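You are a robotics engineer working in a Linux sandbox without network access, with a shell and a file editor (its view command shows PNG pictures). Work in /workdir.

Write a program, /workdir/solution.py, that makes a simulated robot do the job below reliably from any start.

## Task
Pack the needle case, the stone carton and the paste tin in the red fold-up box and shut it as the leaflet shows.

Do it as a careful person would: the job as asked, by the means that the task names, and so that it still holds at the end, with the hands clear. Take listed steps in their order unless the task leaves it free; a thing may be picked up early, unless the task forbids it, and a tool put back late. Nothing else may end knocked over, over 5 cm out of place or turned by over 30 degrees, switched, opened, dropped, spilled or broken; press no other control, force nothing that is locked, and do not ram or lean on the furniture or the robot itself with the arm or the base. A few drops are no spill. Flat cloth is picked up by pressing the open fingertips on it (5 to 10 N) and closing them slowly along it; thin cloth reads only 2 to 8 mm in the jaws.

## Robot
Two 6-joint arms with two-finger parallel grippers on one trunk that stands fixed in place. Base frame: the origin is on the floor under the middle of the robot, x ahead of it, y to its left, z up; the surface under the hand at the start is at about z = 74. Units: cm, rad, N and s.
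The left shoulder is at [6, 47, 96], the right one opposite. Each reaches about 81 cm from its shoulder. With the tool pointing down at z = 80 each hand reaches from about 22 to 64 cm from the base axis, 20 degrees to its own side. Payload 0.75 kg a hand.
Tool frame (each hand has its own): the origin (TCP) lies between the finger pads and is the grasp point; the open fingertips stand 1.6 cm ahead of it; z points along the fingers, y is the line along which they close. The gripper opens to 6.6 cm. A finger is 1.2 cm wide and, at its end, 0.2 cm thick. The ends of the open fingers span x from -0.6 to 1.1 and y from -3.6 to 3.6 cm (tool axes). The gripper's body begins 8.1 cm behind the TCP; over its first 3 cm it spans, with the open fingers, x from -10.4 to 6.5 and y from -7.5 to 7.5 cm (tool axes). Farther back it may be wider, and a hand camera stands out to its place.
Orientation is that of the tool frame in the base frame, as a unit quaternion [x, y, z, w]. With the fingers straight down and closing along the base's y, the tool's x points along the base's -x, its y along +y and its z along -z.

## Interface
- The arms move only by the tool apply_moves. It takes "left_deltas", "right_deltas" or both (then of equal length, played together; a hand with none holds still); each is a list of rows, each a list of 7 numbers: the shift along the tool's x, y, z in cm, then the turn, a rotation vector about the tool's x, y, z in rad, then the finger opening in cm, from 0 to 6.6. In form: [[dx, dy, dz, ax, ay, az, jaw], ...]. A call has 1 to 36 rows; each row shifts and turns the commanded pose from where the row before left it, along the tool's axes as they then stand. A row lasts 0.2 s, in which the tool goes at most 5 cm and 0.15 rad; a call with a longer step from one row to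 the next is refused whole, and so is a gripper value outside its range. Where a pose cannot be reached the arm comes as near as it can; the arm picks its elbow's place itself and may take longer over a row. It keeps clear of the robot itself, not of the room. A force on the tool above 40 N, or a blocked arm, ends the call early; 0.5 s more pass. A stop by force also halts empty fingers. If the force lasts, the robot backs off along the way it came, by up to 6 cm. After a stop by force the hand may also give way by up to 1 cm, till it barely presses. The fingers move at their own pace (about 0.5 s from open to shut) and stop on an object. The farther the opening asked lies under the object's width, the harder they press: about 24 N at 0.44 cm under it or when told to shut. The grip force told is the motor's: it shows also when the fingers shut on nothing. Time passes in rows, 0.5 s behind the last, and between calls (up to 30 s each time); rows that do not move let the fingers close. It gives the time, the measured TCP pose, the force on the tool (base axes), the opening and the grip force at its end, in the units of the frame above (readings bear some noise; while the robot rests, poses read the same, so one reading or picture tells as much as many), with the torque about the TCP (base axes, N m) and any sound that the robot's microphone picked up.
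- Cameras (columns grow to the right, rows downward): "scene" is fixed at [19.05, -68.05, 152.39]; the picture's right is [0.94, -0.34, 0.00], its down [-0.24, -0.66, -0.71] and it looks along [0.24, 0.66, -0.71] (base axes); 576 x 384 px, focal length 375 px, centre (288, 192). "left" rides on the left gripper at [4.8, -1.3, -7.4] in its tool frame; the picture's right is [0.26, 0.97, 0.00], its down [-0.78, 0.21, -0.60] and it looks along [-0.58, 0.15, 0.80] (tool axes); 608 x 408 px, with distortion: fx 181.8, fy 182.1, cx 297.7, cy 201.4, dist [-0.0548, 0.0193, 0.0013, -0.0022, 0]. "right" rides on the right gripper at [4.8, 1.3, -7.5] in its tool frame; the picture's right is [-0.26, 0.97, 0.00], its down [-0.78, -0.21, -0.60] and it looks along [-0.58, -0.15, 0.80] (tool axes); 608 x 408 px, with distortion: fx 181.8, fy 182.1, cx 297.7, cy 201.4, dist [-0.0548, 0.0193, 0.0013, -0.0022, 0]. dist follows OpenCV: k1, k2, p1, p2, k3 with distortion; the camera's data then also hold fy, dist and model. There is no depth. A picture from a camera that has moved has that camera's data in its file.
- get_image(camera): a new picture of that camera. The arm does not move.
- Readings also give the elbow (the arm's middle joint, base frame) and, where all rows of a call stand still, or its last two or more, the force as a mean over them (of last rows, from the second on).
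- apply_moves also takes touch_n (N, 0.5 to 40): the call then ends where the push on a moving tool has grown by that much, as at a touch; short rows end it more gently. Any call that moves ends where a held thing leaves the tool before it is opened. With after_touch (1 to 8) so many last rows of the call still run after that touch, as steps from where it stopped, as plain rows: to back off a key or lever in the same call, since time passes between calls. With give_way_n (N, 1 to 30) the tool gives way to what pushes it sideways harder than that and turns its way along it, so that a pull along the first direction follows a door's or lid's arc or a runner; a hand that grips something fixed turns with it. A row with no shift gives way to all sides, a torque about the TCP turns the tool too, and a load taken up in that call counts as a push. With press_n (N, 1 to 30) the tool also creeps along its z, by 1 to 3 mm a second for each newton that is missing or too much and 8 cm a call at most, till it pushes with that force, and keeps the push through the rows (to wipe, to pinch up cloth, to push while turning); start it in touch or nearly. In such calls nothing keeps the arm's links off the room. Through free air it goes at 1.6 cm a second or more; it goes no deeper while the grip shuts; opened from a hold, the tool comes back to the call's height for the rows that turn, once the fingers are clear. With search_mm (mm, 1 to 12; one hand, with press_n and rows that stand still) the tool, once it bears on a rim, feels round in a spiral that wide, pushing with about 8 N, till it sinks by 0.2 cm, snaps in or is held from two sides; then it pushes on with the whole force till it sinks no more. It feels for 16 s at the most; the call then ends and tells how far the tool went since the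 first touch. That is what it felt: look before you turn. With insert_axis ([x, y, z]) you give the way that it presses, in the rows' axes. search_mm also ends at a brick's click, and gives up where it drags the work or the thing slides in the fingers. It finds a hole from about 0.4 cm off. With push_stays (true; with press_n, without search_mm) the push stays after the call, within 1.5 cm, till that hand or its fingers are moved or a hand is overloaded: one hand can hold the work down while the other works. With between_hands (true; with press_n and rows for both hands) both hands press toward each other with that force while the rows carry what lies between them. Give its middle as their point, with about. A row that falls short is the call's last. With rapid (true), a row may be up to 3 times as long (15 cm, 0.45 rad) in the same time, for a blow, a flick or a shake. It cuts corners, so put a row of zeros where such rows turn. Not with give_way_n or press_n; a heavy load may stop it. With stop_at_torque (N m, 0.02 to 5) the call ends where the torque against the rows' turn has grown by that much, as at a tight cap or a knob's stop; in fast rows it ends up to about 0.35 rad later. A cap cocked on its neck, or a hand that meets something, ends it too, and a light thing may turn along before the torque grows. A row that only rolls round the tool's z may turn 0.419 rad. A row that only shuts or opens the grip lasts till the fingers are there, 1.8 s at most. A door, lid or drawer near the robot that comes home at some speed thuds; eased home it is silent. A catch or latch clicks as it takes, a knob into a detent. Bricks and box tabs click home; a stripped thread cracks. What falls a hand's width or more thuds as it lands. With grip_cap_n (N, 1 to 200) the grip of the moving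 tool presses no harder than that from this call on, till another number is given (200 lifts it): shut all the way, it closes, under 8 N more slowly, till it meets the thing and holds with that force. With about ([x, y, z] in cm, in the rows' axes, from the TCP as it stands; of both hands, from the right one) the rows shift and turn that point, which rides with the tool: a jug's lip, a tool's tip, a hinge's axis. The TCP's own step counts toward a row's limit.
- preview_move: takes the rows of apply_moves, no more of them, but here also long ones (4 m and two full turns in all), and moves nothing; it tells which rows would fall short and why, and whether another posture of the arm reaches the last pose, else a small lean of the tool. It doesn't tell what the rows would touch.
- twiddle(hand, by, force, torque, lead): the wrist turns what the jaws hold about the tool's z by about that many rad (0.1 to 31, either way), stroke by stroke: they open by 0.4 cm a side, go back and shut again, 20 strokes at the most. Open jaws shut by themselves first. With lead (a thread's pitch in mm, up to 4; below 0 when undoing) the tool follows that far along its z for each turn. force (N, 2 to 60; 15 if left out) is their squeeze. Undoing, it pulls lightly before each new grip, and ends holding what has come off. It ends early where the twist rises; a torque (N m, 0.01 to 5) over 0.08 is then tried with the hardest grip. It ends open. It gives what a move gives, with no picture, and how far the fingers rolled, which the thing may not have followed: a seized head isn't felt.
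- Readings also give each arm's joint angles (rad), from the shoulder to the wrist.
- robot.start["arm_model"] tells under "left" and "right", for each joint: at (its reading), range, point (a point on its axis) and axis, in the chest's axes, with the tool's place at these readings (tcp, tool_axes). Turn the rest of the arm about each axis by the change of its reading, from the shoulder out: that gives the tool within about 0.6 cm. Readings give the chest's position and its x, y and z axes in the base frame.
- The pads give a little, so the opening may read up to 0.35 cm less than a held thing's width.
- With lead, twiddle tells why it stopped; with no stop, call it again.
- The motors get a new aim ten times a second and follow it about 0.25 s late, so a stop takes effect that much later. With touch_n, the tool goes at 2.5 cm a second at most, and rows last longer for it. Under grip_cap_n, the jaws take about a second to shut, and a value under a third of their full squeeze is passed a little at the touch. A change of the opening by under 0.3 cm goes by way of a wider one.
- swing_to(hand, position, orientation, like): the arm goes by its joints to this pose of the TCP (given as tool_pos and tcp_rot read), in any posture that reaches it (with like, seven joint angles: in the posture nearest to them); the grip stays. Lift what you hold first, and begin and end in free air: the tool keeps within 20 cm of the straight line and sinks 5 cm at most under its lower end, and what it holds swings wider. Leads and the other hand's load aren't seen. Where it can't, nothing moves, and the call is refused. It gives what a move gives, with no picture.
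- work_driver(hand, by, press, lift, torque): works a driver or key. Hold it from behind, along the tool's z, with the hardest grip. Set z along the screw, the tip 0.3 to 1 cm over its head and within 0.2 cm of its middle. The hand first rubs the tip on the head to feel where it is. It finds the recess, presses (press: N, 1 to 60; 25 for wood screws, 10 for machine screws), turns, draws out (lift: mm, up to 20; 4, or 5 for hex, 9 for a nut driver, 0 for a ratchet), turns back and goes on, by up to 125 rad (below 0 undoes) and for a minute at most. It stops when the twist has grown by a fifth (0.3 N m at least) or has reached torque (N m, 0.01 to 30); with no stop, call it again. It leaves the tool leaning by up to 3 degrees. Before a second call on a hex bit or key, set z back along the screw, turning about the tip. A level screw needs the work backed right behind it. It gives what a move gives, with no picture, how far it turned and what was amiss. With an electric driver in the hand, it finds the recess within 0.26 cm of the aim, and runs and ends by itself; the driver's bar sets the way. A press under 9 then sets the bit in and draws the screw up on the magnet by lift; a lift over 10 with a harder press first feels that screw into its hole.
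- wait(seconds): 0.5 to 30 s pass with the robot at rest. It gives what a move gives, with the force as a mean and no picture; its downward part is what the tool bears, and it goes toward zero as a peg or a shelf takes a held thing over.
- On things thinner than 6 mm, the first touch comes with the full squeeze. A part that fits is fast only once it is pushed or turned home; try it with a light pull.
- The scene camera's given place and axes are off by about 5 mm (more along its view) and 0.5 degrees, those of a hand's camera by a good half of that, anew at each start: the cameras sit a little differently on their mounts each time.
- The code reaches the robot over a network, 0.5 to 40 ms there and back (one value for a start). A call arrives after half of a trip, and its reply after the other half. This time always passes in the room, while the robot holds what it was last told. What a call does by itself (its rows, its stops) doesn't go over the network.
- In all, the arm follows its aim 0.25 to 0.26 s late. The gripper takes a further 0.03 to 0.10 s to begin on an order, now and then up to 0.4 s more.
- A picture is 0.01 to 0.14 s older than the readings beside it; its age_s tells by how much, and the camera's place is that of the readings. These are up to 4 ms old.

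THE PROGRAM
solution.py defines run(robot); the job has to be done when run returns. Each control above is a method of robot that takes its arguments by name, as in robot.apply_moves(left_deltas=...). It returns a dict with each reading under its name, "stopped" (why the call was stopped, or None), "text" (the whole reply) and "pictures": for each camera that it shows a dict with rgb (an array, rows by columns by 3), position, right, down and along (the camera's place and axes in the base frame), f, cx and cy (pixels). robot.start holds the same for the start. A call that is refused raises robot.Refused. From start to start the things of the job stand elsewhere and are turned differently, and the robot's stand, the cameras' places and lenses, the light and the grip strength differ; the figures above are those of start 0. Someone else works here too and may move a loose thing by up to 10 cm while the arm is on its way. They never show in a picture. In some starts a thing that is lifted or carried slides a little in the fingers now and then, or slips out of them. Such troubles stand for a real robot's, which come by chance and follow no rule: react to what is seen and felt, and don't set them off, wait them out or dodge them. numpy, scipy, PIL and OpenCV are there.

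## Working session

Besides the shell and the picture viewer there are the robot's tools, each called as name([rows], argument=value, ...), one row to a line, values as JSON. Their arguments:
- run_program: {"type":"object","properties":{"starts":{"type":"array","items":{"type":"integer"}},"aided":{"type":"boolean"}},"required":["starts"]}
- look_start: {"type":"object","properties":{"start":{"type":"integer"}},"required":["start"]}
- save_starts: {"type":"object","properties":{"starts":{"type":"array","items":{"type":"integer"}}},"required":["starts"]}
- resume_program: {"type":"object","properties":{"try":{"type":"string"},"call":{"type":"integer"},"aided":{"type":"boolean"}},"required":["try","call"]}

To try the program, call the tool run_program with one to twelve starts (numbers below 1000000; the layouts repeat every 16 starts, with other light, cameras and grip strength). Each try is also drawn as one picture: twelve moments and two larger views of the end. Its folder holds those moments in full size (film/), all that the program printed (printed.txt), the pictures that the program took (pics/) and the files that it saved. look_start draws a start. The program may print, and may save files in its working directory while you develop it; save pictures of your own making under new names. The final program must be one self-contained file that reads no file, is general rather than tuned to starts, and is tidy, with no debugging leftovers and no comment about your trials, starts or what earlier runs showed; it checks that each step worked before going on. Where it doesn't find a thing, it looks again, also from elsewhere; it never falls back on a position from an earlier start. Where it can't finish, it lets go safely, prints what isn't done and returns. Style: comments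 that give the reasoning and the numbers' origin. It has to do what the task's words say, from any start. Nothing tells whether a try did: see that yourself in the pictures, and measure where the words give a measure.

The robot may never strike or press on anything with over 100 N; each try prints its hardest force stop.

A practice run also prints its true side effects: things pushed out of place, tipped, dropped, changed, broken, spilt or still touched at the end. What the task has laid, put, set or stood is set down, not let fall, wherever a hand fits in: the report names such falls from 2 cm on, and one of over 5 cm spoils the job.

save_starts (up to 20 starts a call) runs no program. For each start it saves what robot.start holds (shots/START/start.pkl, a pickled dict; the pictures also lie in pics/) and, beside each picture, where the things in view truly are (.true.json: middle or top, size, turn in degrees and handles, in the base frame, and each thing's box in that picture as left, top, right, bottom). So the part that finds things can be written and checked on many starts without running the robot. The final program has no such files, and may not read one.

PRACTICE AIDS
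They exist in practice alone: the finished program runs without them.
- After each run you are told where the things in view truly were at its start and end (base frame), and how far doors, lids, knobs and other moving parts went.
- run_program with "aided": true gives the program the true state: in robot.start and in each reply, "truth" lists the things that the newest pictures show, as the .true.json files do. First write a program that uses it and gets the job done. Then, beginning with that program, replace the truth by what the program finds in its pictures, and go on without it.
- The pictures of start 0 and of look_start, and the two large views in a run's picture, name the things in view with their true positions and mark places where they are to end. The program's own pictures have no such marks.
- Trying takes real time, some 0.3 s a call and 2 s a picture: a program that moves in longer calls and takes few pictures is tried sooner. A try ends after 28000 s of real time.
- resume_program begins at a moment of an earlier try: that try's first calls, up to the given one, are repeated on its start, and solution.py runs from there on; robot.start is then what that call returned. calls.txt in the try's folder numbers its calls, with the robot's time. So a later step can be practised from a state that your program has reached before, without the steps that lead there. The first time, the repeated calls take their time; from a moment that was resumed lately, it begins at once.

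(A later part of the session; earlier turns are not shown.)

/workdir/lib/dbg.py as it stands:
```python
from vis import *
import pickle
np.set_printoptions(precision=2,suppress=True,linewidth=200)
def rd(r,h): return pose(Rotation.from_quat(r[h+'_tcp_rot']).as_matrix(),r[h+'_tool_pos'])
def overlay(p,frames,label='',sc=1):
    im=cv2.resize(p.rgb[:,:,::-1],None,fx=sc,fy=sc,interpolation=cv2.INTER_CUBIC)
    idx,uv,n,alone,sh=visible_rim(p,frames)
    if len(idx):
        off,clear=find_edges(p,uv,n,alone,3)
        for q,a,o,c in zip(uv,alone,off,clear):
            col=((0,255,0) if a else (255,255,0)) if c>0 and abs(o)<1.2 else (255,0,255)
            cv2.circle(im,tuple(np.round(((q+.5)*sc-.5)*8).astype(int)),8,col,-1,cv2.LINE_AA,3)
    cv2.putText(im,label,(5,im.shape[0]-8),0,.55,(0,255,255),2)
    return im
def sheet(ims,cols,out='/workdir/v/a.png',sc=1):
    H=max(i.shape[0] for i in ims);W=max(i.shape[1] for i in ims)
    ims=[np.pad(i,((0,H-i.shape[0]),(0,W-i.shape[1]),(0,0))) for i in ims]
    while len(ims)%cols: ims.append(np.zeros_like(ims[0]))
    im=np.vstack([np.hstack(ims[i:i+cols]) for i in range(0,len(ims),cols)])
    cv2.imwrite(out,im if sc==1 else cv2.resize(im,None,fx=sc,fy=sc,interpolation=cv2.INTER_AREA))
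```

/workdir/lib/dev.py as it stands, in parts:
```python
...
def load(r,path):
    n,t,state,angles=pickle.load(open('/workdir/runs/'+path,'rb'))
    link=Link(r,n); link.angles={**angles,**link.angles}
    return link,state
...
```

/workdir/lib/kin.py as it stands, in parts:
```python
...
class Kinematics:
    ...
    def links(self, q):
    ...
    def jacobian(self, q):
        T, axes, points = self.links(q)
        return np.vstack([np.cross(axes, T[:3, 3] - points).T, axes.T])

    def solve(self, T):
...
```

```bash
cd /workdir; cat > an6.py <<'E'
import sys,re; sys.path.insert(0,'/workdir/lib')
from dbg import *
rows=[]
for run in sys.argv[1:]:
  for e in pickle.load(open(f'runs/{run}/log.pkl','rb')):
    if 'reach' in e['text'] and e['name']!='x': break
    for h,sd in (('left',1),('right',-1)):
        if h+'_deltas' in e['kw'] and e['n']>2:
            a=e['arms'][h];k=Kinematics(sd);q=a['q'];qa=k.solve(a['aim'])
            M=eval(re.search(h+r'_moment: (.*)',e['text']).group(1))
            tau=-k.jacobian(q).T@np.r_[np.array(a['F'])/100,M]
            T,ax,pt=k.links(q)
            G=[[np.cross(c-pt[j],UP)@ax[j]/100 if i>=(0,0,1,2,2,2)[j] else 0 for i,c in enumerate((pt[2],pt[3],T[:3,3]-9*T[:3,2]))] for j in range(6)]
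            rows.append((qa-q,tau,np.array(G),a['heading']))
S=np.array([r[0] for r in rows]);Tau=np.array([r[1] for r in rows]);G=np.array([r[2] for r in rows]);H=np.array([r[3] for r in rows])
for j in range(6):
    A=np.c_[Tau[:,j],G[:,j].sum(1) if j!=1 else G[:,j],np.ones(len(S))]
    c=np.linalg.lstsq(A,np.degrees(S[:,j]),rcond=None)[0]
    print(j+1,c,'kp',57.3/c[0],'res',np.std(np.degrees(S[:,j])-A@c),'of',np.std(np.degrees(S[:,j])),'tau rising/falling',[np.median(Tau[H[:,j]*s>.9,j]).round(2) for s in (1,-1)])
E
python3 an6.py 004_start15 005_start15 006_start9
```

```text
1 [0.15 0.   0.02] kp 379.31610798158323 res 0.2617437234657125 of 0.28210164594959547 tau rising/falling [np.float64(-0.06), np.float64(-0.04)]
2 [  0.26  -0.71 -24.11  18.87  -2.79] kp 219.65974758548884 res 0.7446169649801839 of 1.1397399671332507 tau rising/falling [np.float64(-0.07), np.float64(-0.44)]
3 [ 0.15 -0.25 -0.57] kp 376.74308888429226 res 0.40322405514362003 of 0.6056991357742916 tau rising/falling [np.float64(1.95), np.float64(-2.21)]
4 [0.02 9.34 0.02] kp 2540.687800566554 res 0.2726730413345055 of 0.35233767448393066 tau rising/falling [np.float64(-0.12), np.float64(0.01)]
5 [0.12 6.19 0.17] kp 462.7274421973576 res 0.49791615066280864 of 0.5523788185295663 tau rising/falling [np.float64(-1.22), np.float64(-0.99)]
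6 [2.24 0.   0.02] kp 25.56088279956645 res 0.387844506315096 of 0.4273687060704982 tau rising/falling [np.float64(0.01), np.float64(-0.0)]
```

```bash
cd /workdir; ls; ls lib runs; wc -l lib/*.py; cat lib/kin.py lib/arm.py
```

```text
an1.py
an2.py
an3.py
an4.py
an5.py
an6.py
cal15.pkl
lib
mont.py
pics
rect.py
runs
shots
slack.py
solution.py
start0
v
lib:
__pycache__
arm.py
calib.py
dbg.py
dev.py
kin.py
vis.py

runs:
002_start0
003_start15
004_start15
005_start15
006_start9
  158 lib/arm.py
  207 lib/calib.py
   20 lib/dbg.py
   55 lib/dev.py
  120 lib/kin.py
  239 lib/vis.py
  799 total
import numpy as np
import cv2
from scipy.spatial.transform import Rotation

TABLE_Z = 74.0
UP = np.array([0.0, 0.0, 1.0])


def vec(*numbers):
    return np.array(numbers, float)


def unit(v):
    v = np.asarray(v, float)
    return v / np.linalg.norm(v)


def turn(rotation_vector):
    return cv2.Rodrigues(np.asarray(rotation_vector, float))[0]


def turn_vector(matrix):
    return Rotation.from_matrix(matrix).as_rotvec()


def about(axis, degrees):
    return turn(unit(axis) * np.radians(degrees))


def pose(rotation=np.eye(3), position=(0, 0, 0)):
    T = np.eye(4)
    T[:3, :3], T[:3, 3] = rotation, position
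    return T


def inverse(T):
    return pose(T[:3, :3].T, -T[:3, :3].T @ T[:3, 3])


def carry(T, points):
    return np.asarray(points, float) @ T[:3, :3].T + T[:3, 3]


def hinged(point, axis, degrees):
    R = about(axis, degrees)
    return pose(R, point - R @ point)


def blend(A, B, share):
    R = A[:3, :3] @ turn(share * turn_vector(A[:3, :3].T @ B[:3, :3]))
    return pose(R, A[:3, 3] + share * (B[:3, 3] - A[:3, 3]))


def gap(A, B):
    """Distance (cm) and angle (rad) between two poses."""
    cosine = (np.trace(A[:3, :3].T @ B[:3, :3]) - 1) / 2
    return np.linalg.norm(A[:3, 3] - B[:3, 3]), np.arccos(np.clip(cosine, -1, 1))


def _rz(a):
    c, s = np.cos(a), np.sin(a)
    return np.array([[c, -s, 0], [s, c, 0], [0, 0, 1.0]])


def _ry(a):
    c, s = np.cos(a), np.sin(a)
    return np.array([[c, 0, s], [0, 1.0, 0], [-s, 0, c]])


class Kinematics:
    UPPER, CRANK, FORE, HAND = 30.59, 0.1959, 30.0, 19.98
    LOW = vec(-3.054, -1.815, 0.035, -3.054, -1.832, -3.054)
    HIGH = vec(3.054, 1.2217, 3.106, 3.054, 2.199, 3.054)

    def __init__(self, side):
        self.side = side            # +1 left, -1 right
        self.shoulder = vec(6.0, 47.0 * side, 96.0)

    def links(self, q):
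        s = -self.side
        R1 = _rz(s * q[0])
        elbow = self.shoulder + self.UPPER * (R1 @ _ry(q[1] + self.CRANK))[:, 2]
        R3 = R1 @ _ry(q[1] + q[2])
        wrist = elbow + self.FORE * R3[:, 2]
        R4 = R3 @ _rz(s * q[3])
        R6 = R4 @ _ry(q[4]) @ _rz(s * q[5])
        axes = np.array([s * UP, R1[:, 1], R1[:, 1], s * R3[:, 2], R4[:, 1], s * R6[:, 2]])
        points = np.array([self.shoulder, self.shoulder, elbow, wrist, wrist, wrist])
        return pose(R6, wrist + self.HAND * R6[:, 2]), axes, points

    def forward(self, q):
        return self.links(q)[0]

    def jacobian(self, q):
        T, axes, points = self.links(q)
        return np.vstack([np.cross(axes, T[:3, 3] - points).T, axes.T])

    def solve(self, T):
        s = -self.side
        w = T[:3, 3] - self.HAND * T[:3, 2] - self.shoulder
        r, d = np.hypot(w[0], w[1]), np.linalg.norm(w)
        if d >= self.UPPER + self.FORE:
            return None
        bend = np.arccos((d * d - self.UPPER ** 2 - self.FORE ** 2) / (2 * self.UPPER * self.FORE))
        lean = np.arctan2(r, w[2]) - np.arctan2(self.FORE * np.sin(bend), self.UPPER + self.FORE * np.cos(bend))
        heading = np.arctan2(w[1], w[0])
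        M = (_rz(heading) @ _ry(lean + bend)).T @ T[:3, :3]
        return vec(s * heading, lean - self.CRANK, bend + self.CRANK, s * np.arctan2(M[1, 2], M[0, 2]),
                   np.arccos(np.clip(M[2, 2], -1, 1)), s * np.arctan2(M[2, 1], -M[2, 0]))

    def margin(self, T):
        q = self.solve(T)
        return -1.0 if q is None else float(min((q - self.LOW).min(), (self.HIGH - q).min()))


def tool_axes(along, jaw):
    """Rotation with z along the fingers and y as near to `jaw` as it can be."""
    z = unit(along)
    x = unit(np.cross(jaw, z))
    return np.column_stack([x, np.cross(z, x), z])
from vis import *

OPEN = 6.6
TIP = vec(0.38, 0.0, 1.6)       # middle of the fingertips' end in the tool frame


STIFFNESS = vec(250, 250, 200, 70, 45, 20)       # N m per rad of each joint


class Stuck(Exception):
    """A step cannot be done; the text says which."""


class Arm:
    """One arm. `goal` and `actual` are true tool poses; `aim` is the pose that the motors are told."""

    def __init__(self, name, side, readings):
        self.name, self.side, self.kin = name, side, Kinematics(side)
        self.offsets = np.zeros(6)
        axes = np.array([[0.26 * side, 0.966, 0], [-0.776, 0.208 * side, -0.595], [-0.575, 0.154 * side, 0.804]]).T
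        u, _, vt = np.linalg.svd(axes)
        self.mount = pose(u @ vt, (4.83, -1.29 * side, -7.44))
        self.jaw = OPEN
        self.bias, self.push = np.zeros(6), np.zeros(3)
        self.read(readings)
        self.start_from_readings()

    def read(self, readings):
        self.joints = np.delete(readings[self.name + "_joint angles"], 2)
        self.width = readings[self.name + "_grip_width"]
        self.force = np.array(readings.get(self.name + "_mean force", readings[self.name + "_wrist_force"]))

    def start_from_readings(self):
        self.goal = self.actual
        self.heading, self.push = np.zeros(6), np.zeros(3)
        self.lead = self.friction(self.joints, self.heading)
        self.aim = self.kin.forward(self.joints + self.lead)

    @property
    def actual(self):
        return self.kin.forward(self.joints + self.offsets)

    @property
    def camera(self):
        return self.actual @ self.mount

    def motor_joints(self, T):
        q = self.kin.solve(T)
        return None if q is None else q - self.offsets

    def margin(self, T):
        """How far (rad) the nearest joint stays from its end at the true pose T; below 0 if out of reach."""
        q = self.motor_joints(T)
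        return -1.0 if q is None else float(min((q - self.kin.LOW).min(), (self.kin.HIGH - q).min(),
                                                q[2] - self.kin.CRANK - 0.12, q[4] - 0.03))

    def friction(self, q, heading):
        """By how much each joint's aim has to lead for the joint to move in the sense `heading`."""
        wrist = self.kin.links(q)[2][3] - self.kin.shoulder
        r = np.hypot(wrist[0], wrist[1])
        rising = vec(0.22, 0.0, 0.15, 0.3, 0.5, 0.35)
        falling = vec(-0.3, -0.4 - 0.047 * r, -0.4 - 0.012 * r, -0.25, -0.2, -0.4)
        return np.radians((rising + falling) / 2 + heading * (rising - falling) / 2)

    def rows(self, points):
        rows, before = [], self.motor_joints(self.goal)
        for T, jaw, push in points:
            q = self.motor_joints(T)
            if q is None:
                raise Stuck(f"the {self.name} hand cannot reach {np.round(T[:3, 3], 1)}")
            self.heading = np.clip(self.heading + (q - before) / np.radians(0.1), -1, 1)
            J = self.kin.jacobian(q)[:3].T / 100
            self.heading = np.clip(self.heading + (J @ (push - self.push)) / STIFFNESS / np.radians(0.1), -1, 1)
            wanted = self.friction(q, self.heading) + self.bias + J @ push / STIFFNESS
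            self.lead = self.lead + np.clip(wanted - self.lead, -0.03, 0.03)
            aim = self.kin.forward(np.clip(q + self.lead, self.kin.LOW + 0.003, self.kin.HIGH - 0.003))
            distance, angle = gap(self.aim, aim)
            aim = blend(self.aim, aim, min(1.0, 4.9 / (distance + 1e-9), 0.148 / (angle + 1e-9)))
            step = inverse(self.aim) @ aim
            rows.append([float(v) for v in (*step[:3, 3], *turn_vector(step[:3, :3]), jaw)])
            self.aim, self.goal, self.jaw, self.push, before = aim, T, jaw, push, q
        return rows


class Robot:
    def __init__(self, link):
        self.link = link
        self.left, self.right = Arm("left", 1, link.start), Arm("right", -1, link.start)
        self.arms = (self.left, self.right)
        self.heard = ""

    def note(self, reply):
        for arm in self.arms:
            arm.read(reply)
        self.heard += " ".join(line for line in reply["text"].split("\n") if "sound" in line or "heard" in line)
        return reply

    def picture(self, name):
        return Picture(self.link.get_image(camera=name)["pictures"][name])

    def swing(self, arm, T):
        q = arm.motor_joints(T)
        aim = arm.kin.forward(q)
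        self.note(self.link.swing_to(hand=arm.name, position=aim[:3, 3].tolist(),
                                     orientation=Rotation.from_matrix(aim[:3, :3]).as_quat().tolist(),
                                     like=np.insert(q, 2, 0).tolist()))
        arm.aim, arm.goal, arm.lead, arm.heading = aim, T, np.zeros(6), np.zeros(6)

    def follow(self, paths, speed=8.0, **options):
        """Play {arm: [pose or (pose, opening) or (pose, opening, push), ...]} at `speed` cm/s."""
        fine = {arm: [] for arm in paths}
        last = {arm: (arm.goal, arm.jaw, arm.push) for arm in paths}
        for points in zip(*paths.values()):
            points = [p if isinstance(p, tuple) else (p,) for p in points]
            points = {arm: p + last[arm][len(p):] for arm, p in zip(paths, points)}
            n = 1
            for arm in paths:
                distance, angle = gap(last[arm][0], points[arm][0])
                n = max(n, distance / (0.2 * speed), angle / min(0.11, 0.02 * speed),
                        np.linalg.norm(points[arm][2] - last[arm][2]) / 4.0)
            n = int(np.ceil(n - 1e-6))
            for arm in paths:
                (A, _, f), (B, jaw, g) = last[arm], points[arm]
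                fine[arm] += [(blend(A, B, s), jaw, f + s * (g - f)) for s in np.arange(1, n + 1) / n]
            last = points
        for i in range(0, len(next(iter(fine.values()))), 36):
            rows = {arm.name + "_deltas": arm.rows(fine[arm][i:i + 36]) for arm in paths}
            reply = self.note(self.link.apply_moves(**rows, **options))
            if reply["stopped"] or "out of reach" in reply["text"]:
                print("STOP", reply["stopped"], [l for l in reply["text"].split("\n") if "reach" in l])
                for arm in paths:
                    arm.start_from_readings()
                return False
        return True

    def move(self, arm, *points, speed=8.0, **options):
        return self.follow({arm: list(points)}, speed, **options)

    def grip(self, arm, jaw, **options):
        return self.move(arm, (arm.goal, jaw), **options)

    def travel(self, goals, speed=1.0):
        """Go to the poses by the straight way in joint space."""
        ends = {arm: (arm.kin.solve(arm.goal), arm.kin.solve(T)) for arm, T in goals.items()}
        n = int(max(np.abs(b - a).max() for a, b in ends.values()) / 0.05) + 2
        paths = {}
        for arm, (a, b) in ends.items():
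            paths[arm] = [arm.kin.forward(a + (b - a) * s) for s in np.linspace(0, 1, n + 1)]
        cost = np.max([[max(gap(p, q)[0] / 3.2, gap(p, q)[1] / 0.1) for p, q in zip(path, path[1:])]
                       for path in paths.values()], axis=0) / speed
        total = np.r_[0, np.cumsum(cost + 1e-6)]
        shares = np.interp(np.linspace(0, total[-1], int(total[-1]) + 2)[1:], total, np.linspace(0, 1, n + 1))
        return self.follow({arm: [arm.kin.forward(a + (b - a) * s) for s in shares] for arm, (a, b) in ends.items()}, 18.0)


def with_tip(R, point, finger=0, jaw=0.0):
    """Tool pose with the end of a finger's pad (+1, -1; 0 for the middle between them) at `point`."""
    return pose(R, np.asarray(point, float) - R @ (TIP + vec(0, finger * jaw / 2, 0)))
```

```bash
cd /workdir; cat lib/vis.py lib/dev.py lib/dbg.py solution.py
```

```text
from kin import *


class Picture:
    """One picture, freed of lens distortion; `place` is the camera's pose in the base frame."""

    def __init__(self, data):
        axes = np.column_stack([data["right"], data["down"], data["along"]])
        u, _, vt = np.linalg.svd(axes)
        self.place = pose(u @ vt, data["position"])
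        self.focal = vec(data["f"], data.get("fy", data["f"]))
        self.centre = vec(data["cx"], data["cy"]) - 0.5
        self.rgb = np.ascontiguousarray(data["rgb"])
        if "dist" in data:
            lens = np.array([[self.focal[0], 0, self.centre[0]], [0, self.focal[1], self.centre[1]], [0, 0, 1]])
            self.rgb = cv2.undistort(self.rgb, lens, np.asarray(data["dist"], float))
        self.size = vec(self.rgb.shape[1], self.rgb.shape[0])
        smooth = cv2.GaussianBlur(self.rgb.astype(np.float32), (0, 0), 0.6)
        r, g, b = cv2.split(smooth)
        white = np.percentile(g, 90)
        self.red = np.clip(((r - np.maximum(g, b)) / (r + 0.12 * white) - 0.16) / 0.18, 0, 1)
        self.light = np.clip((g / white - 0.22) / 0.15, 0, 1) * (1 - self.red)
        self.green = g / white
        self.shade = np.log(r + 0.1 * white)

    def pixels(self, points):
        """Pixels of points that are given in the camera's frame."""
        return points[..., :2] / np.maximum(points[..., 2:], 1e-3) * self.focal + self.centre

    def project(self, points, place=None):
        return self.pixels(carry(inverse(self.place if place is None else place), points))

    def rays(self, pixels):
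        """Directions in the camera's frame, one unit deep."""
        pixels = np.asarray(pixels, float).reshape(-1, 2)
        return np.column_stack([(pixels - self.centre) / self.focal, np.ones(len(pixels))])

    def on_level(self, pixels, z, place=None):
        place = self.place if place is None else place
        rays = self.rays(pixels) @ place[:3, :3].T
        return place[:3, 3] + rays * ((z - place[2, 3]) / rays[:, 2])[:, None]

    def inside(self, pixels, border=3):
        return np.all((pixels > border) & (pixels < self.size - 1 - border), axis=-1)


def sample(image, pixels):
    pixels = pixels.astype(np.float32)
    return cv2.remap(image, pixels[..., 0], pixels[..., 1], cv2.INTER_LINEAR)


# The blank in its own frame: x across, y from the front wall to the lid, z up from the table.
CARD = 0.3
SIDE_X, WALL_Y, EAR_Y, WALL = 9.14, 8.66, 8.31, 4.8
TOP_Y, INNER_Y, LID_Y, FLAP_Y, WING_X = -13.45, -14.15, 13.47, 29.75, 8.68


def _both_halves(half):
    return half + [(-x, y) for x, y in reversed(half)]


def _panels():
    panels = {
        "base": (None, (0, 0), (1, 0), _both_halves([(SIDE_X, -WALL_Y), (SIDE_X, WALL_Y)])),
        "front": ("base", (0, -WALL_Y), (-1, 0), _both_halves([(9.15, TOP_Y), (9.15, -WALL_Y)])),
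        "top": ("front", (0, TOP_Y), (-1, 0), _both_halves([(9.0, INNER_Y), (9.0, TOP_Y)])),
        "inner": ("top", (0, INNER_Y), (-1, 0), _both_halves(
            [(3.3, -18.8), (3.5, -19.1), (6.7, -19.1), (6.9, -18.8), (8.6, -18.8), (8.8, INNER_Y)])),
        "back": ("base", (0, WALL_Y), (1, 0), _both_halves([(9.1, WALL_Y), (9.1, LID_Y)])),
        "lid": ("back", (0, LID_Y), (1, 0), _both_halves([(WING_X, LID_Y), (WING_X, FLAP_Y)])),
        "flap": ("lid", (0, FLAP_Y), (1, 0), _both_halves([(8.2, FLAP_Y), (7.05, 33.6)])),
    }
    for s, sign in ((1, "+"), (-1, "-")):
        def half(points):
            return [(s * x, y) for x, y in points][::s]
        panels["side" + sign] = ("base", (s * SIDE_X, 0), (0, -s), half(
            [(SIDE_X, -EAR_Y), (13.97, -EAR_Y), (13.97, EAR_Y), (SIDE_X, EAR_Y)]))
        panels["front ear" + sign] = ("side" + sign, (0, -EAR_Y), (-1, 0), half(
            [(9.45, -14.2), (12.8, -14.2), (13.8, -12.3), (13.8, -EAR_Y), (9.45, -EAR_Y)]))
        panels["back ear" + sign] = ("side" + sign, (0, EAR_Y), (1, 0), half(
            [(9.45, EAR_Y), (13.8, EAR_Y), (13.8, 11.9), (12.7, 13.8), (9.45, 13.8)]))
        panels["wing" + sign] = ("lid", (s * WING_X, 0), (0, -s), half(
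            [(WING_X, 14.0), (9.9, 14.6), (11.2, 16.0), (12.75, 18.5), (12.75, 27.5), (WING_X, 28.9)]))
    return {name: (parent, vec(*point, CARD / 2), vec(*axis, 0), np.array(outline, float))
            for name, (parent, point, axis, outline) in panels.items()}


PANELS = _panels()
HINGES = [name for name in PANELS if name != "base"]


def panel_poses(angles):
    """Where each panel's flat coordinates lie in the box's frame."""
    poses = {"base": np.eye(4)}
    for name in HINGES:
        parent, point, axis, _ = PANELS[name]
        poses[name] = poses[parent] @ hinged(point, axis, angles.get(name, 0.0))
    return poses


def lying(x, y, yaw):
    return pose(about(UP, yaw), (x, y, TABLE_Z))


NAMES = list(PANELS)
SLOTS = [np.array([(a, -8.12), (b, -8.12), (b, -7.76), (a, -7.76)])[::-1] for a, b in ((3.3, 6.9), (-6.9, -3.3))]
GRID, CORNER = 0.02, vec(-15, -20)


def _flat_map():
    """The blank as a raster of panel numbers, for quick ray tests."""
    labels = np.full((int(55 / GRID), int(30 / GRID)), 255, np.uint8)
    shapes = [(i, PANELS[name][3]) for i, name in enumerate(NAMES)] + [(255, slot) for slot in SLOTS]
    for number, outline in shapes:
        cv2.fillPoly(labels, [np.round((outline - CORNER) / GRID).astype(np.int32)], number)
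    return labels


def _rim_points(step=0.5):
    """Points along both faces' outlines: panel number, place, direction and outward normal."""
    rows = []
    shapes = [(i, PANELS[name][3]) for i, name in enumerate(NAMES)] + [(0, slot) for slot in SLOTS]
    for number, outline in shapes:
        for a, b in zip(outline, np.roll(outline, -1, 0)):
            n = int(np.ceil(np.linalg.norm(b - a) / step))
            t = unit(b - a)
            for share in (np.arange(n) + 0.5) / n:
                rows += [[number, *(a + share * (b - a)), z, *t, 0, t[1], -t[0], 0] for z in (0, CARD)]
    rows = np.array(rows)
    return rows[:, 0].astype(int), rows[:, 1:4], rows[:, 4:7], rows[:, 7:10]


FLAT_MAP = _flat_map()
RIM_PANEL, RIM_POINT, RIM_ALONG, RIM_OUT = _rim_points()


def cast(frames, rays):
    """First panel on each ray and its depth; `frames` are the panels' poses in the camera's frame."""
    first, depth = np.full(len(rays), -1), np.full(len(rays), np.inf)
    for number, T in enumerate(frames):
        eye, d = -T[:3, 3] @ T[:3, :3], rays @ T[:3, :3]
        for z in (0.0, CARD / 2, CARD):
            t = (z - eye[2]) / np.where(np.abs(d[:, 2]) < 1e-9, 1e-9, d[:, 2])
            cell = np.clip((eye[:2] + t[:, None] * d[:, :2] - CORNER) / GRID + 0.5, 0,
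                           vec(*FLAT_MAP.shape[::-1]) - 1).astype(int)
            hit = (FLAT_MAP[cell[:, 1], cell[:, 0]] == number) & (t > 0) & (t < depth)
            first[hit], depth[hit] = number, t[hit]
    return first, depth


def frames_of(box_in_camera, angles):
    poses = panel_poses(angles)
    return np.array([box_in_camera @ poses[name] for name in NAMES])


def placed(frames, panel, points):
    return np.einsum("nij,nj->ni", frames[panel, :3, :3], points) + frames[panel, :3, 3]


def visible_rim(picture, frames):
    """Rim points that make an edge in the picture, their outward normals, and which stand against no card."""
    P = placed(frames, RIM_PANEL, RIM_POINT)
    uv = picture.pixels(P)
    keep = np.flatnonzero((P[:, 2] > 1.5) & picture.inside(uv))
    P, uv, panel = P[keep], uv[keep], RIM_PANEL[keep]
    along = picture.pixels(placed(frames, panel, RIM_POINT[keep] + 0.05 * RIM_ALONG[keep])) - uv
    length = np.linalg.norm(along, axis=1) + 1e-9
    normal = np.column_stack([along[:, 1], -along[:, 0]]) / length[:, None]
    # Outward is away from the middle of the card's thickness, a little way in from the rim.
    core = RIM_POINT[keep] * [1, 1, 0] + [0, 0, CARD / 2] - CARD / 2 * RIM_OUT[keep]
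    core = picture.pixels(placed(frames, panel, core)) - uv
    normal *= -np.sign(np.sum(core * normal, axis=1))[:, None]
    _, own = cast(frames, picture.rays(uv - 0.3 * normal))
    beyond, depth = cast(frames, picture.rays(uv + 1.2 * normal))
    seen = np.abs(own - P[:, 2]) < 0.25 + 0.03 * P[:, 2]
    alone = beyond < 0
    facing = np.abs(np.sum(frames[panel, :3, 2] * frames[beyond, :3, 2], axis=1))
    against = ~alone & (beyond != panel) & (facing < 0.9) & (depth > P[:, 2] + 0.8)
    good = seen & (alone | against)
    # Far stretches of the rim crowd into few pixels and count for less.
    return keep[good], uv[good], normal[good], alone[good], np.minimum(1, 10 * length[good] / 4)


def find_edges(picture, uv, normal, alone, reach):
    """How far along each normal the picture's edge lies, and how clear it is (0 to 1)."""
    steps = np.arange(-reach - 3, reach + 4, dtype=float)
    line = uv[:, None] + steps[None, :, None] * normal[:, None]
    red, light = sample(picture.red, line), sample(picture.light, line)
    green, shade = sample(picture.green, line), sample(picture.shade, line)
    n = len(steps)
    inner, middle, outer = slice(0, n - 4), slice(2, n - 2), slice(4, n)
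    rise = (green[:, 3:n - 1] - green[:, 1:n - 3])
    free = np.maximum(rise, 0) * red[:, inner] * np.maximum(light[:, outer], light[:, 3:n - 1]) / 0.2
    step = np.abs(shade[:, 3:n - 1] - shade[:, 1:n - 3]) * red[:, inner] * red[:, middle] * red[:, outer] / 0.12
    strength = np.where(alone[:, None], free, step)
    peaks = (strength[:, 1:-1] >= strength[:, :-2]) & (strength[:, 1:-1] >= strength[:, 2:])
    offsets = steps[3:n - 3]
    score = np.minimum(strength[:, 1:-1], 1) * peaks * (1 - 0.5 * (offsets / (reach + 1)) ** 2)
    best = np.argmax(score, axis=1)
    rows = np.arange(len(uv))
    curve = np.where(alone[:, None], rise, step)
    a, b, c = (curve[rows, best + k] for k in range(3))
    fine = np.clip(0.5 * (a - c) / np.minimum(a - 2 * b + c, -1e-6), -0.7, 0.7)
    clear = np.minimum(strength[rows, best + 1], 1) * peaks[rows, best]
    return offsets[best] + fine, np.where(clear > 0.3, clear, 0)


def fit_edges(pictures, frames_for, start, spread, reaches=(24, 16, 10, 6, 4, 3, 2), prior=None):
    """Fit the numbers x so that the box's rim, as frames_for(x) places it, lies on the pictures' edges."""
    x = np.array(start, float)
    spread = np.asarray(spread, float)
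    prior = x.copy() if prior is None else np.asarray(prior, float)
    weight_of_prior = np.diag(spread ** -2.0) if spread.ndim == 1 else np.linalg.inv(spread)
    H, matched = weight_of_prior, 0.0
    for reach in reaches:
        now = frames_for(x)
        moved = [frames_for(x + 1e-3 * e) for e in np.eye(len(x))]
        J, miss, weight = [np.zeros((0, len(x)))], [np.zeros(0)], [np.zeros(0)]
        for k, picture in enumerate(pictures):
            index, uv, normal, alone, share = visible_rim(picture, now[k])
            if len(index) == 0:
                continue
            offset, clear = find_edges(picture, uv, normal, alone, reach)
            shifts = [picture.pixels(placed(m[k], RIM_PANEL[index], RIM_POINT[index])) - uv for m in moved]
            J.append(np.einsum("pni,ni->np", np.array(shifts), normal) / 1e-3)
            miss.append(offset)
            weight.append(clear * share * np.where(alone, 1.0, 0.4))
        J, miss, weight = np.vstack(J), np.concatenate(miss), np.concatenate(weight)
        scale = max(0.7, reach / 3.5)
        change = np.zeros(len(x))
        for _ in range(5):
            rest = miss - J @ change
            # Neighbouring points err alike, so each counts as if it were 2.5 times less sure.
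            w = weight / (1 + (rest / scale) ** 2) ** 1.5 / (2.5 * scale) ** 2
            H = J.T @ (w[:, None] * J) + weight_of_prior
            change = np.linalg.solve(H, J.T @ (w * miss) + weight_of_prior @ (prior - x))
        x += change
        matched = float(np.sum(weight * np.exp(-0.5 * (miss - J @ change) ** 2)))
    return x, np.linalg.inv(H), matched
"""Development harness: counts calls, logs, checkpoints, truth."""
import pickle, os, glob, time, copy
from dbg import *
SHORT={'right side':'side+','left side':'side-','right back ear':'back ear+','left back ear':'back ear-','right front ear':'front ear+','left front ear':'front ear-','back wall':'back','front wall':'front','wall top':'top','inner wall':'inner','lid':'lid','lid flap':'flap','right lid wing':'wing+','left lid wing':'wing-'}
class Link:
    def __init__(s,r,n=0):
        s.r=r; s.start=r.start; s.Refused=r.Refused; s.n=n; s.log=[]; s.angles={}; s.box=None; s.things={}; s.robot=None; s.t=r.start.get('t',0); s.pics=[]; s.take(r.start)
    def take(s,rep):
        s.fresh=set()
        for t in rep.get('truth',[]) or []:
            n=t['name']
            if n=='red fold-up box': s.box=t
            elif n[16:] in SHORT: s.angles[SHORT[n[16:]]]=t['now']; s.fresh.add(SHORT[n[16:]])
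            else: s.things[n]=t
    def __getattr__(s,name):
        if name.startswith('__') or name=='r': raise AttributeError(name)
        f=getattr(s.r,name)
        def call(**kw):
            s.n+=1
            rep=f(**kw); s.take(rep); s.t=rep.get('t',s.t); s.last=rep
            if name=='get_image': s.pics.append((s.n,kw['camera'],rep['pictures'][kw['camera']]))
            if s.robot is not None and 't' in rep:
                s.log.append(dict(n=s.n,name=name,kw=kw,text=rep['text'],stopped=rep['stopped'],arms={a.name:dict(aim=a.aim.copy(),goal=a.goal.copy(),heading=a.heading.copy(),bias=a.bias.copy(),offsets=a.offsets.copy(),q=np.delete(rep[a.name+'_joint angles'],2),F=rep.get(a.name+'_mean force',rep[a.name+'_wrist_force'])) for a in s.robot.arms}))
                extra=[l for l in rep['text'].split('\n') if not l.startswith(('left_','right_','t:','chest','left joints','right joints'))]
                if extra: print('   [%d t=%.1f]'%(s.n,s.t),extra)
            return rep
        return call
    def truth(s,label=''):
        if s.box is None: return
        print('  TRUE',label,'#%d t=%.0f'%(s.n,s.t),s.box['centre'],s.box['yaw'],'tilt',s.box['tilt'],{k:(v if k in s.fresh else '(%g)'%v) for k,v in sorted(s.angles.items()) if abs(v)>=1})
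def save(link,name,state):
    rb=link.robot; rb.link=None
    pickle.dump((link.n,link.t,state,link.angles),open(f'ck_{name}.pkl','wb')); rb.link=link
    print('CHECKPOINT',name,'call',link.n,'t',link.t)
def load(r,path):
    n,t,state,angles=pickle.load(open('/workdir/runs/'+path,'rb'))
    link=Link(r,n); link.angles={**angles,**link.angles}
    return link,state
def dump(link):
    pickle.dump(link.log,open('log.pkl','wb'))
def tip(arm,B,finger=0):
    from arm import TIP
    return carry(inverse(B)@arm.actual,TIP+vec(0,finger*arm.width/2,0))
def snap(robot,label,*cams):
    link=robot.link; fresh=set()
    for c in cams:
        p=link.get_image(camera=c)['pictures'][c]; fresh|=link.fresh
        im=p['rgb'][:,:,::-1].copy()
        if c!='scene': im=im[::-1,::-1].copy()
        cv2.putText(im,label,(5,20),0,.6,(0,255,0),2); SNAPS.append(im)
    link.fresh=fresh; link.truth(label)
SNAPS=[]
def finish(link,cols=4,sc=.75):
    if SNAPS: sheet(SNAPS,cols,'/workdir/v/a.png',sc)
    dump(link)
from vis import *
import pickle
np.set_printoptions(precision=2,suppress=True,linewidth=200)
def rd(r,h): return pose(Rotation.from_quat(r[h+'_tcp_rot']).as_matrix(),r[h+'_tool_pos'])
def overlay(p,frames,label='',sc=1):
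    im=cv2.resize(p.rgb[:,:,::-1],None,fx=sc,fy=sc,interpolation=cv2.INTER_CUBIC)
    idx,uv,n,alone,sh=visible_rim(p,frames)
    if len(idx):
        off,clear=find_edges(p,uv,n,alone,3)
        for q,a,o,c in zip(uv,alone,off,clear):
            col=((0,255,0) if a else (255,255,0)) if c>0 and abs(o)<1.2 else (255,0,255)
            cv2.circle(im,tuple(np.round(((q+.5)*sc-.5)*8).astype(int)),8,col,-1,cv2.LINE_AA,3)
    cv2.putText(im,label,(5,im.shape[0]-8),0,.55,(0,255,255),2)
    return im
def sheet(ims,cols,out='/workdir/v/a.png',sc=1):
    H=max(i.shape[0] for i in ims);W=max(i.shape[1] for i in ims)
    ims=[np.pad(i,((0,H-i.shape[0]),(0,W-i.shape[1]),(0,0))) for i in ims]
    while len(ims)%cols: ims.append(np.zeros_like(ims[0]))
    im=np.vstack([np.hstack(ims[i:i+cols]) for i in range(0,len(ims),cols)])
    cv2.imwrite(out,im if sc==1 else cv2.resize(im,None,fx=sc,fy=sc,interpolation=cv2.INTER_AREA))
import sys; sys.path.insert(0,'/workdir/lib')
from calib import *
import dev
def run(r):
    link=dev.Link(r); robot=link.robot=Robot(link)
    box=Box(calibrate(robot)); link.truth()
    robot.move(robot.left,robot.left.goal)
    dev.save(link,'cal',(robot,box))
    L,R=robot.arms; B=box.frame; X,Y=B[:3,0],B[:3,1]; at=box.at
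    out=unit((at(0,8,0)-R.kin.shoulder)*[1,1,0])
    H=tool_axes(-UP+out*.55,np.cross(UP,out))
    Q=tool_axes(-UP-X*.2,-X)
    robot.travel({R:with_tip(H,at(0,9,5)),L:with_tip(Q,at(14.8,-4,4),-1,OPEN)})
    T=with_tip(H,at(0,9,.6));robot.move(R,T,T,T,speed=4);print('R',dev.tip(R,B),R.force)
    for f in (4,8,12):
        robot.move(R,(T,OPEN,-UP*f),T,T);print('R',f,dev.tip(R,B),R.force)
    print(box.place,look(robot,box,[L]),box.place);link.truth()
    B=box.frame
    for z in (1,.5,0,-.3):
        T=with_tip(Q,at(14.8,-4,z),-1,OPEN);robot.move(L,T,T,T,speed=4);print('L',z,dev.tip(L,B,-1),L.force)
    dev.snap(robot,'down','left')
    for rad,a in ((4.8,-3),(4.5,-3),(4.5,5),(4.5,15),(4.5,30),(4.4,50),(4.2,75),(4,100)):
        p=vec(9.14+rad*np.cos(np.radians(a)),-4,rad*np.sin(np.radians(a)))
        T=with_tip(Q,at(*p),-1,OPEN);robot.move(L,T,T,T,speed=3);print('L',p,dev.tip(L,B,-1),L.force,R.force)
        dev.snap(robot,str(a),'left')
    robot.move(L,with_tip(Q,at(14,-4,8),-1,OPEN))
    dev.snap(robot,'free','left')
    link.wait(seconds=20)
    dev.snap(robot,'20s','scene')
    dev.finish(link)
```

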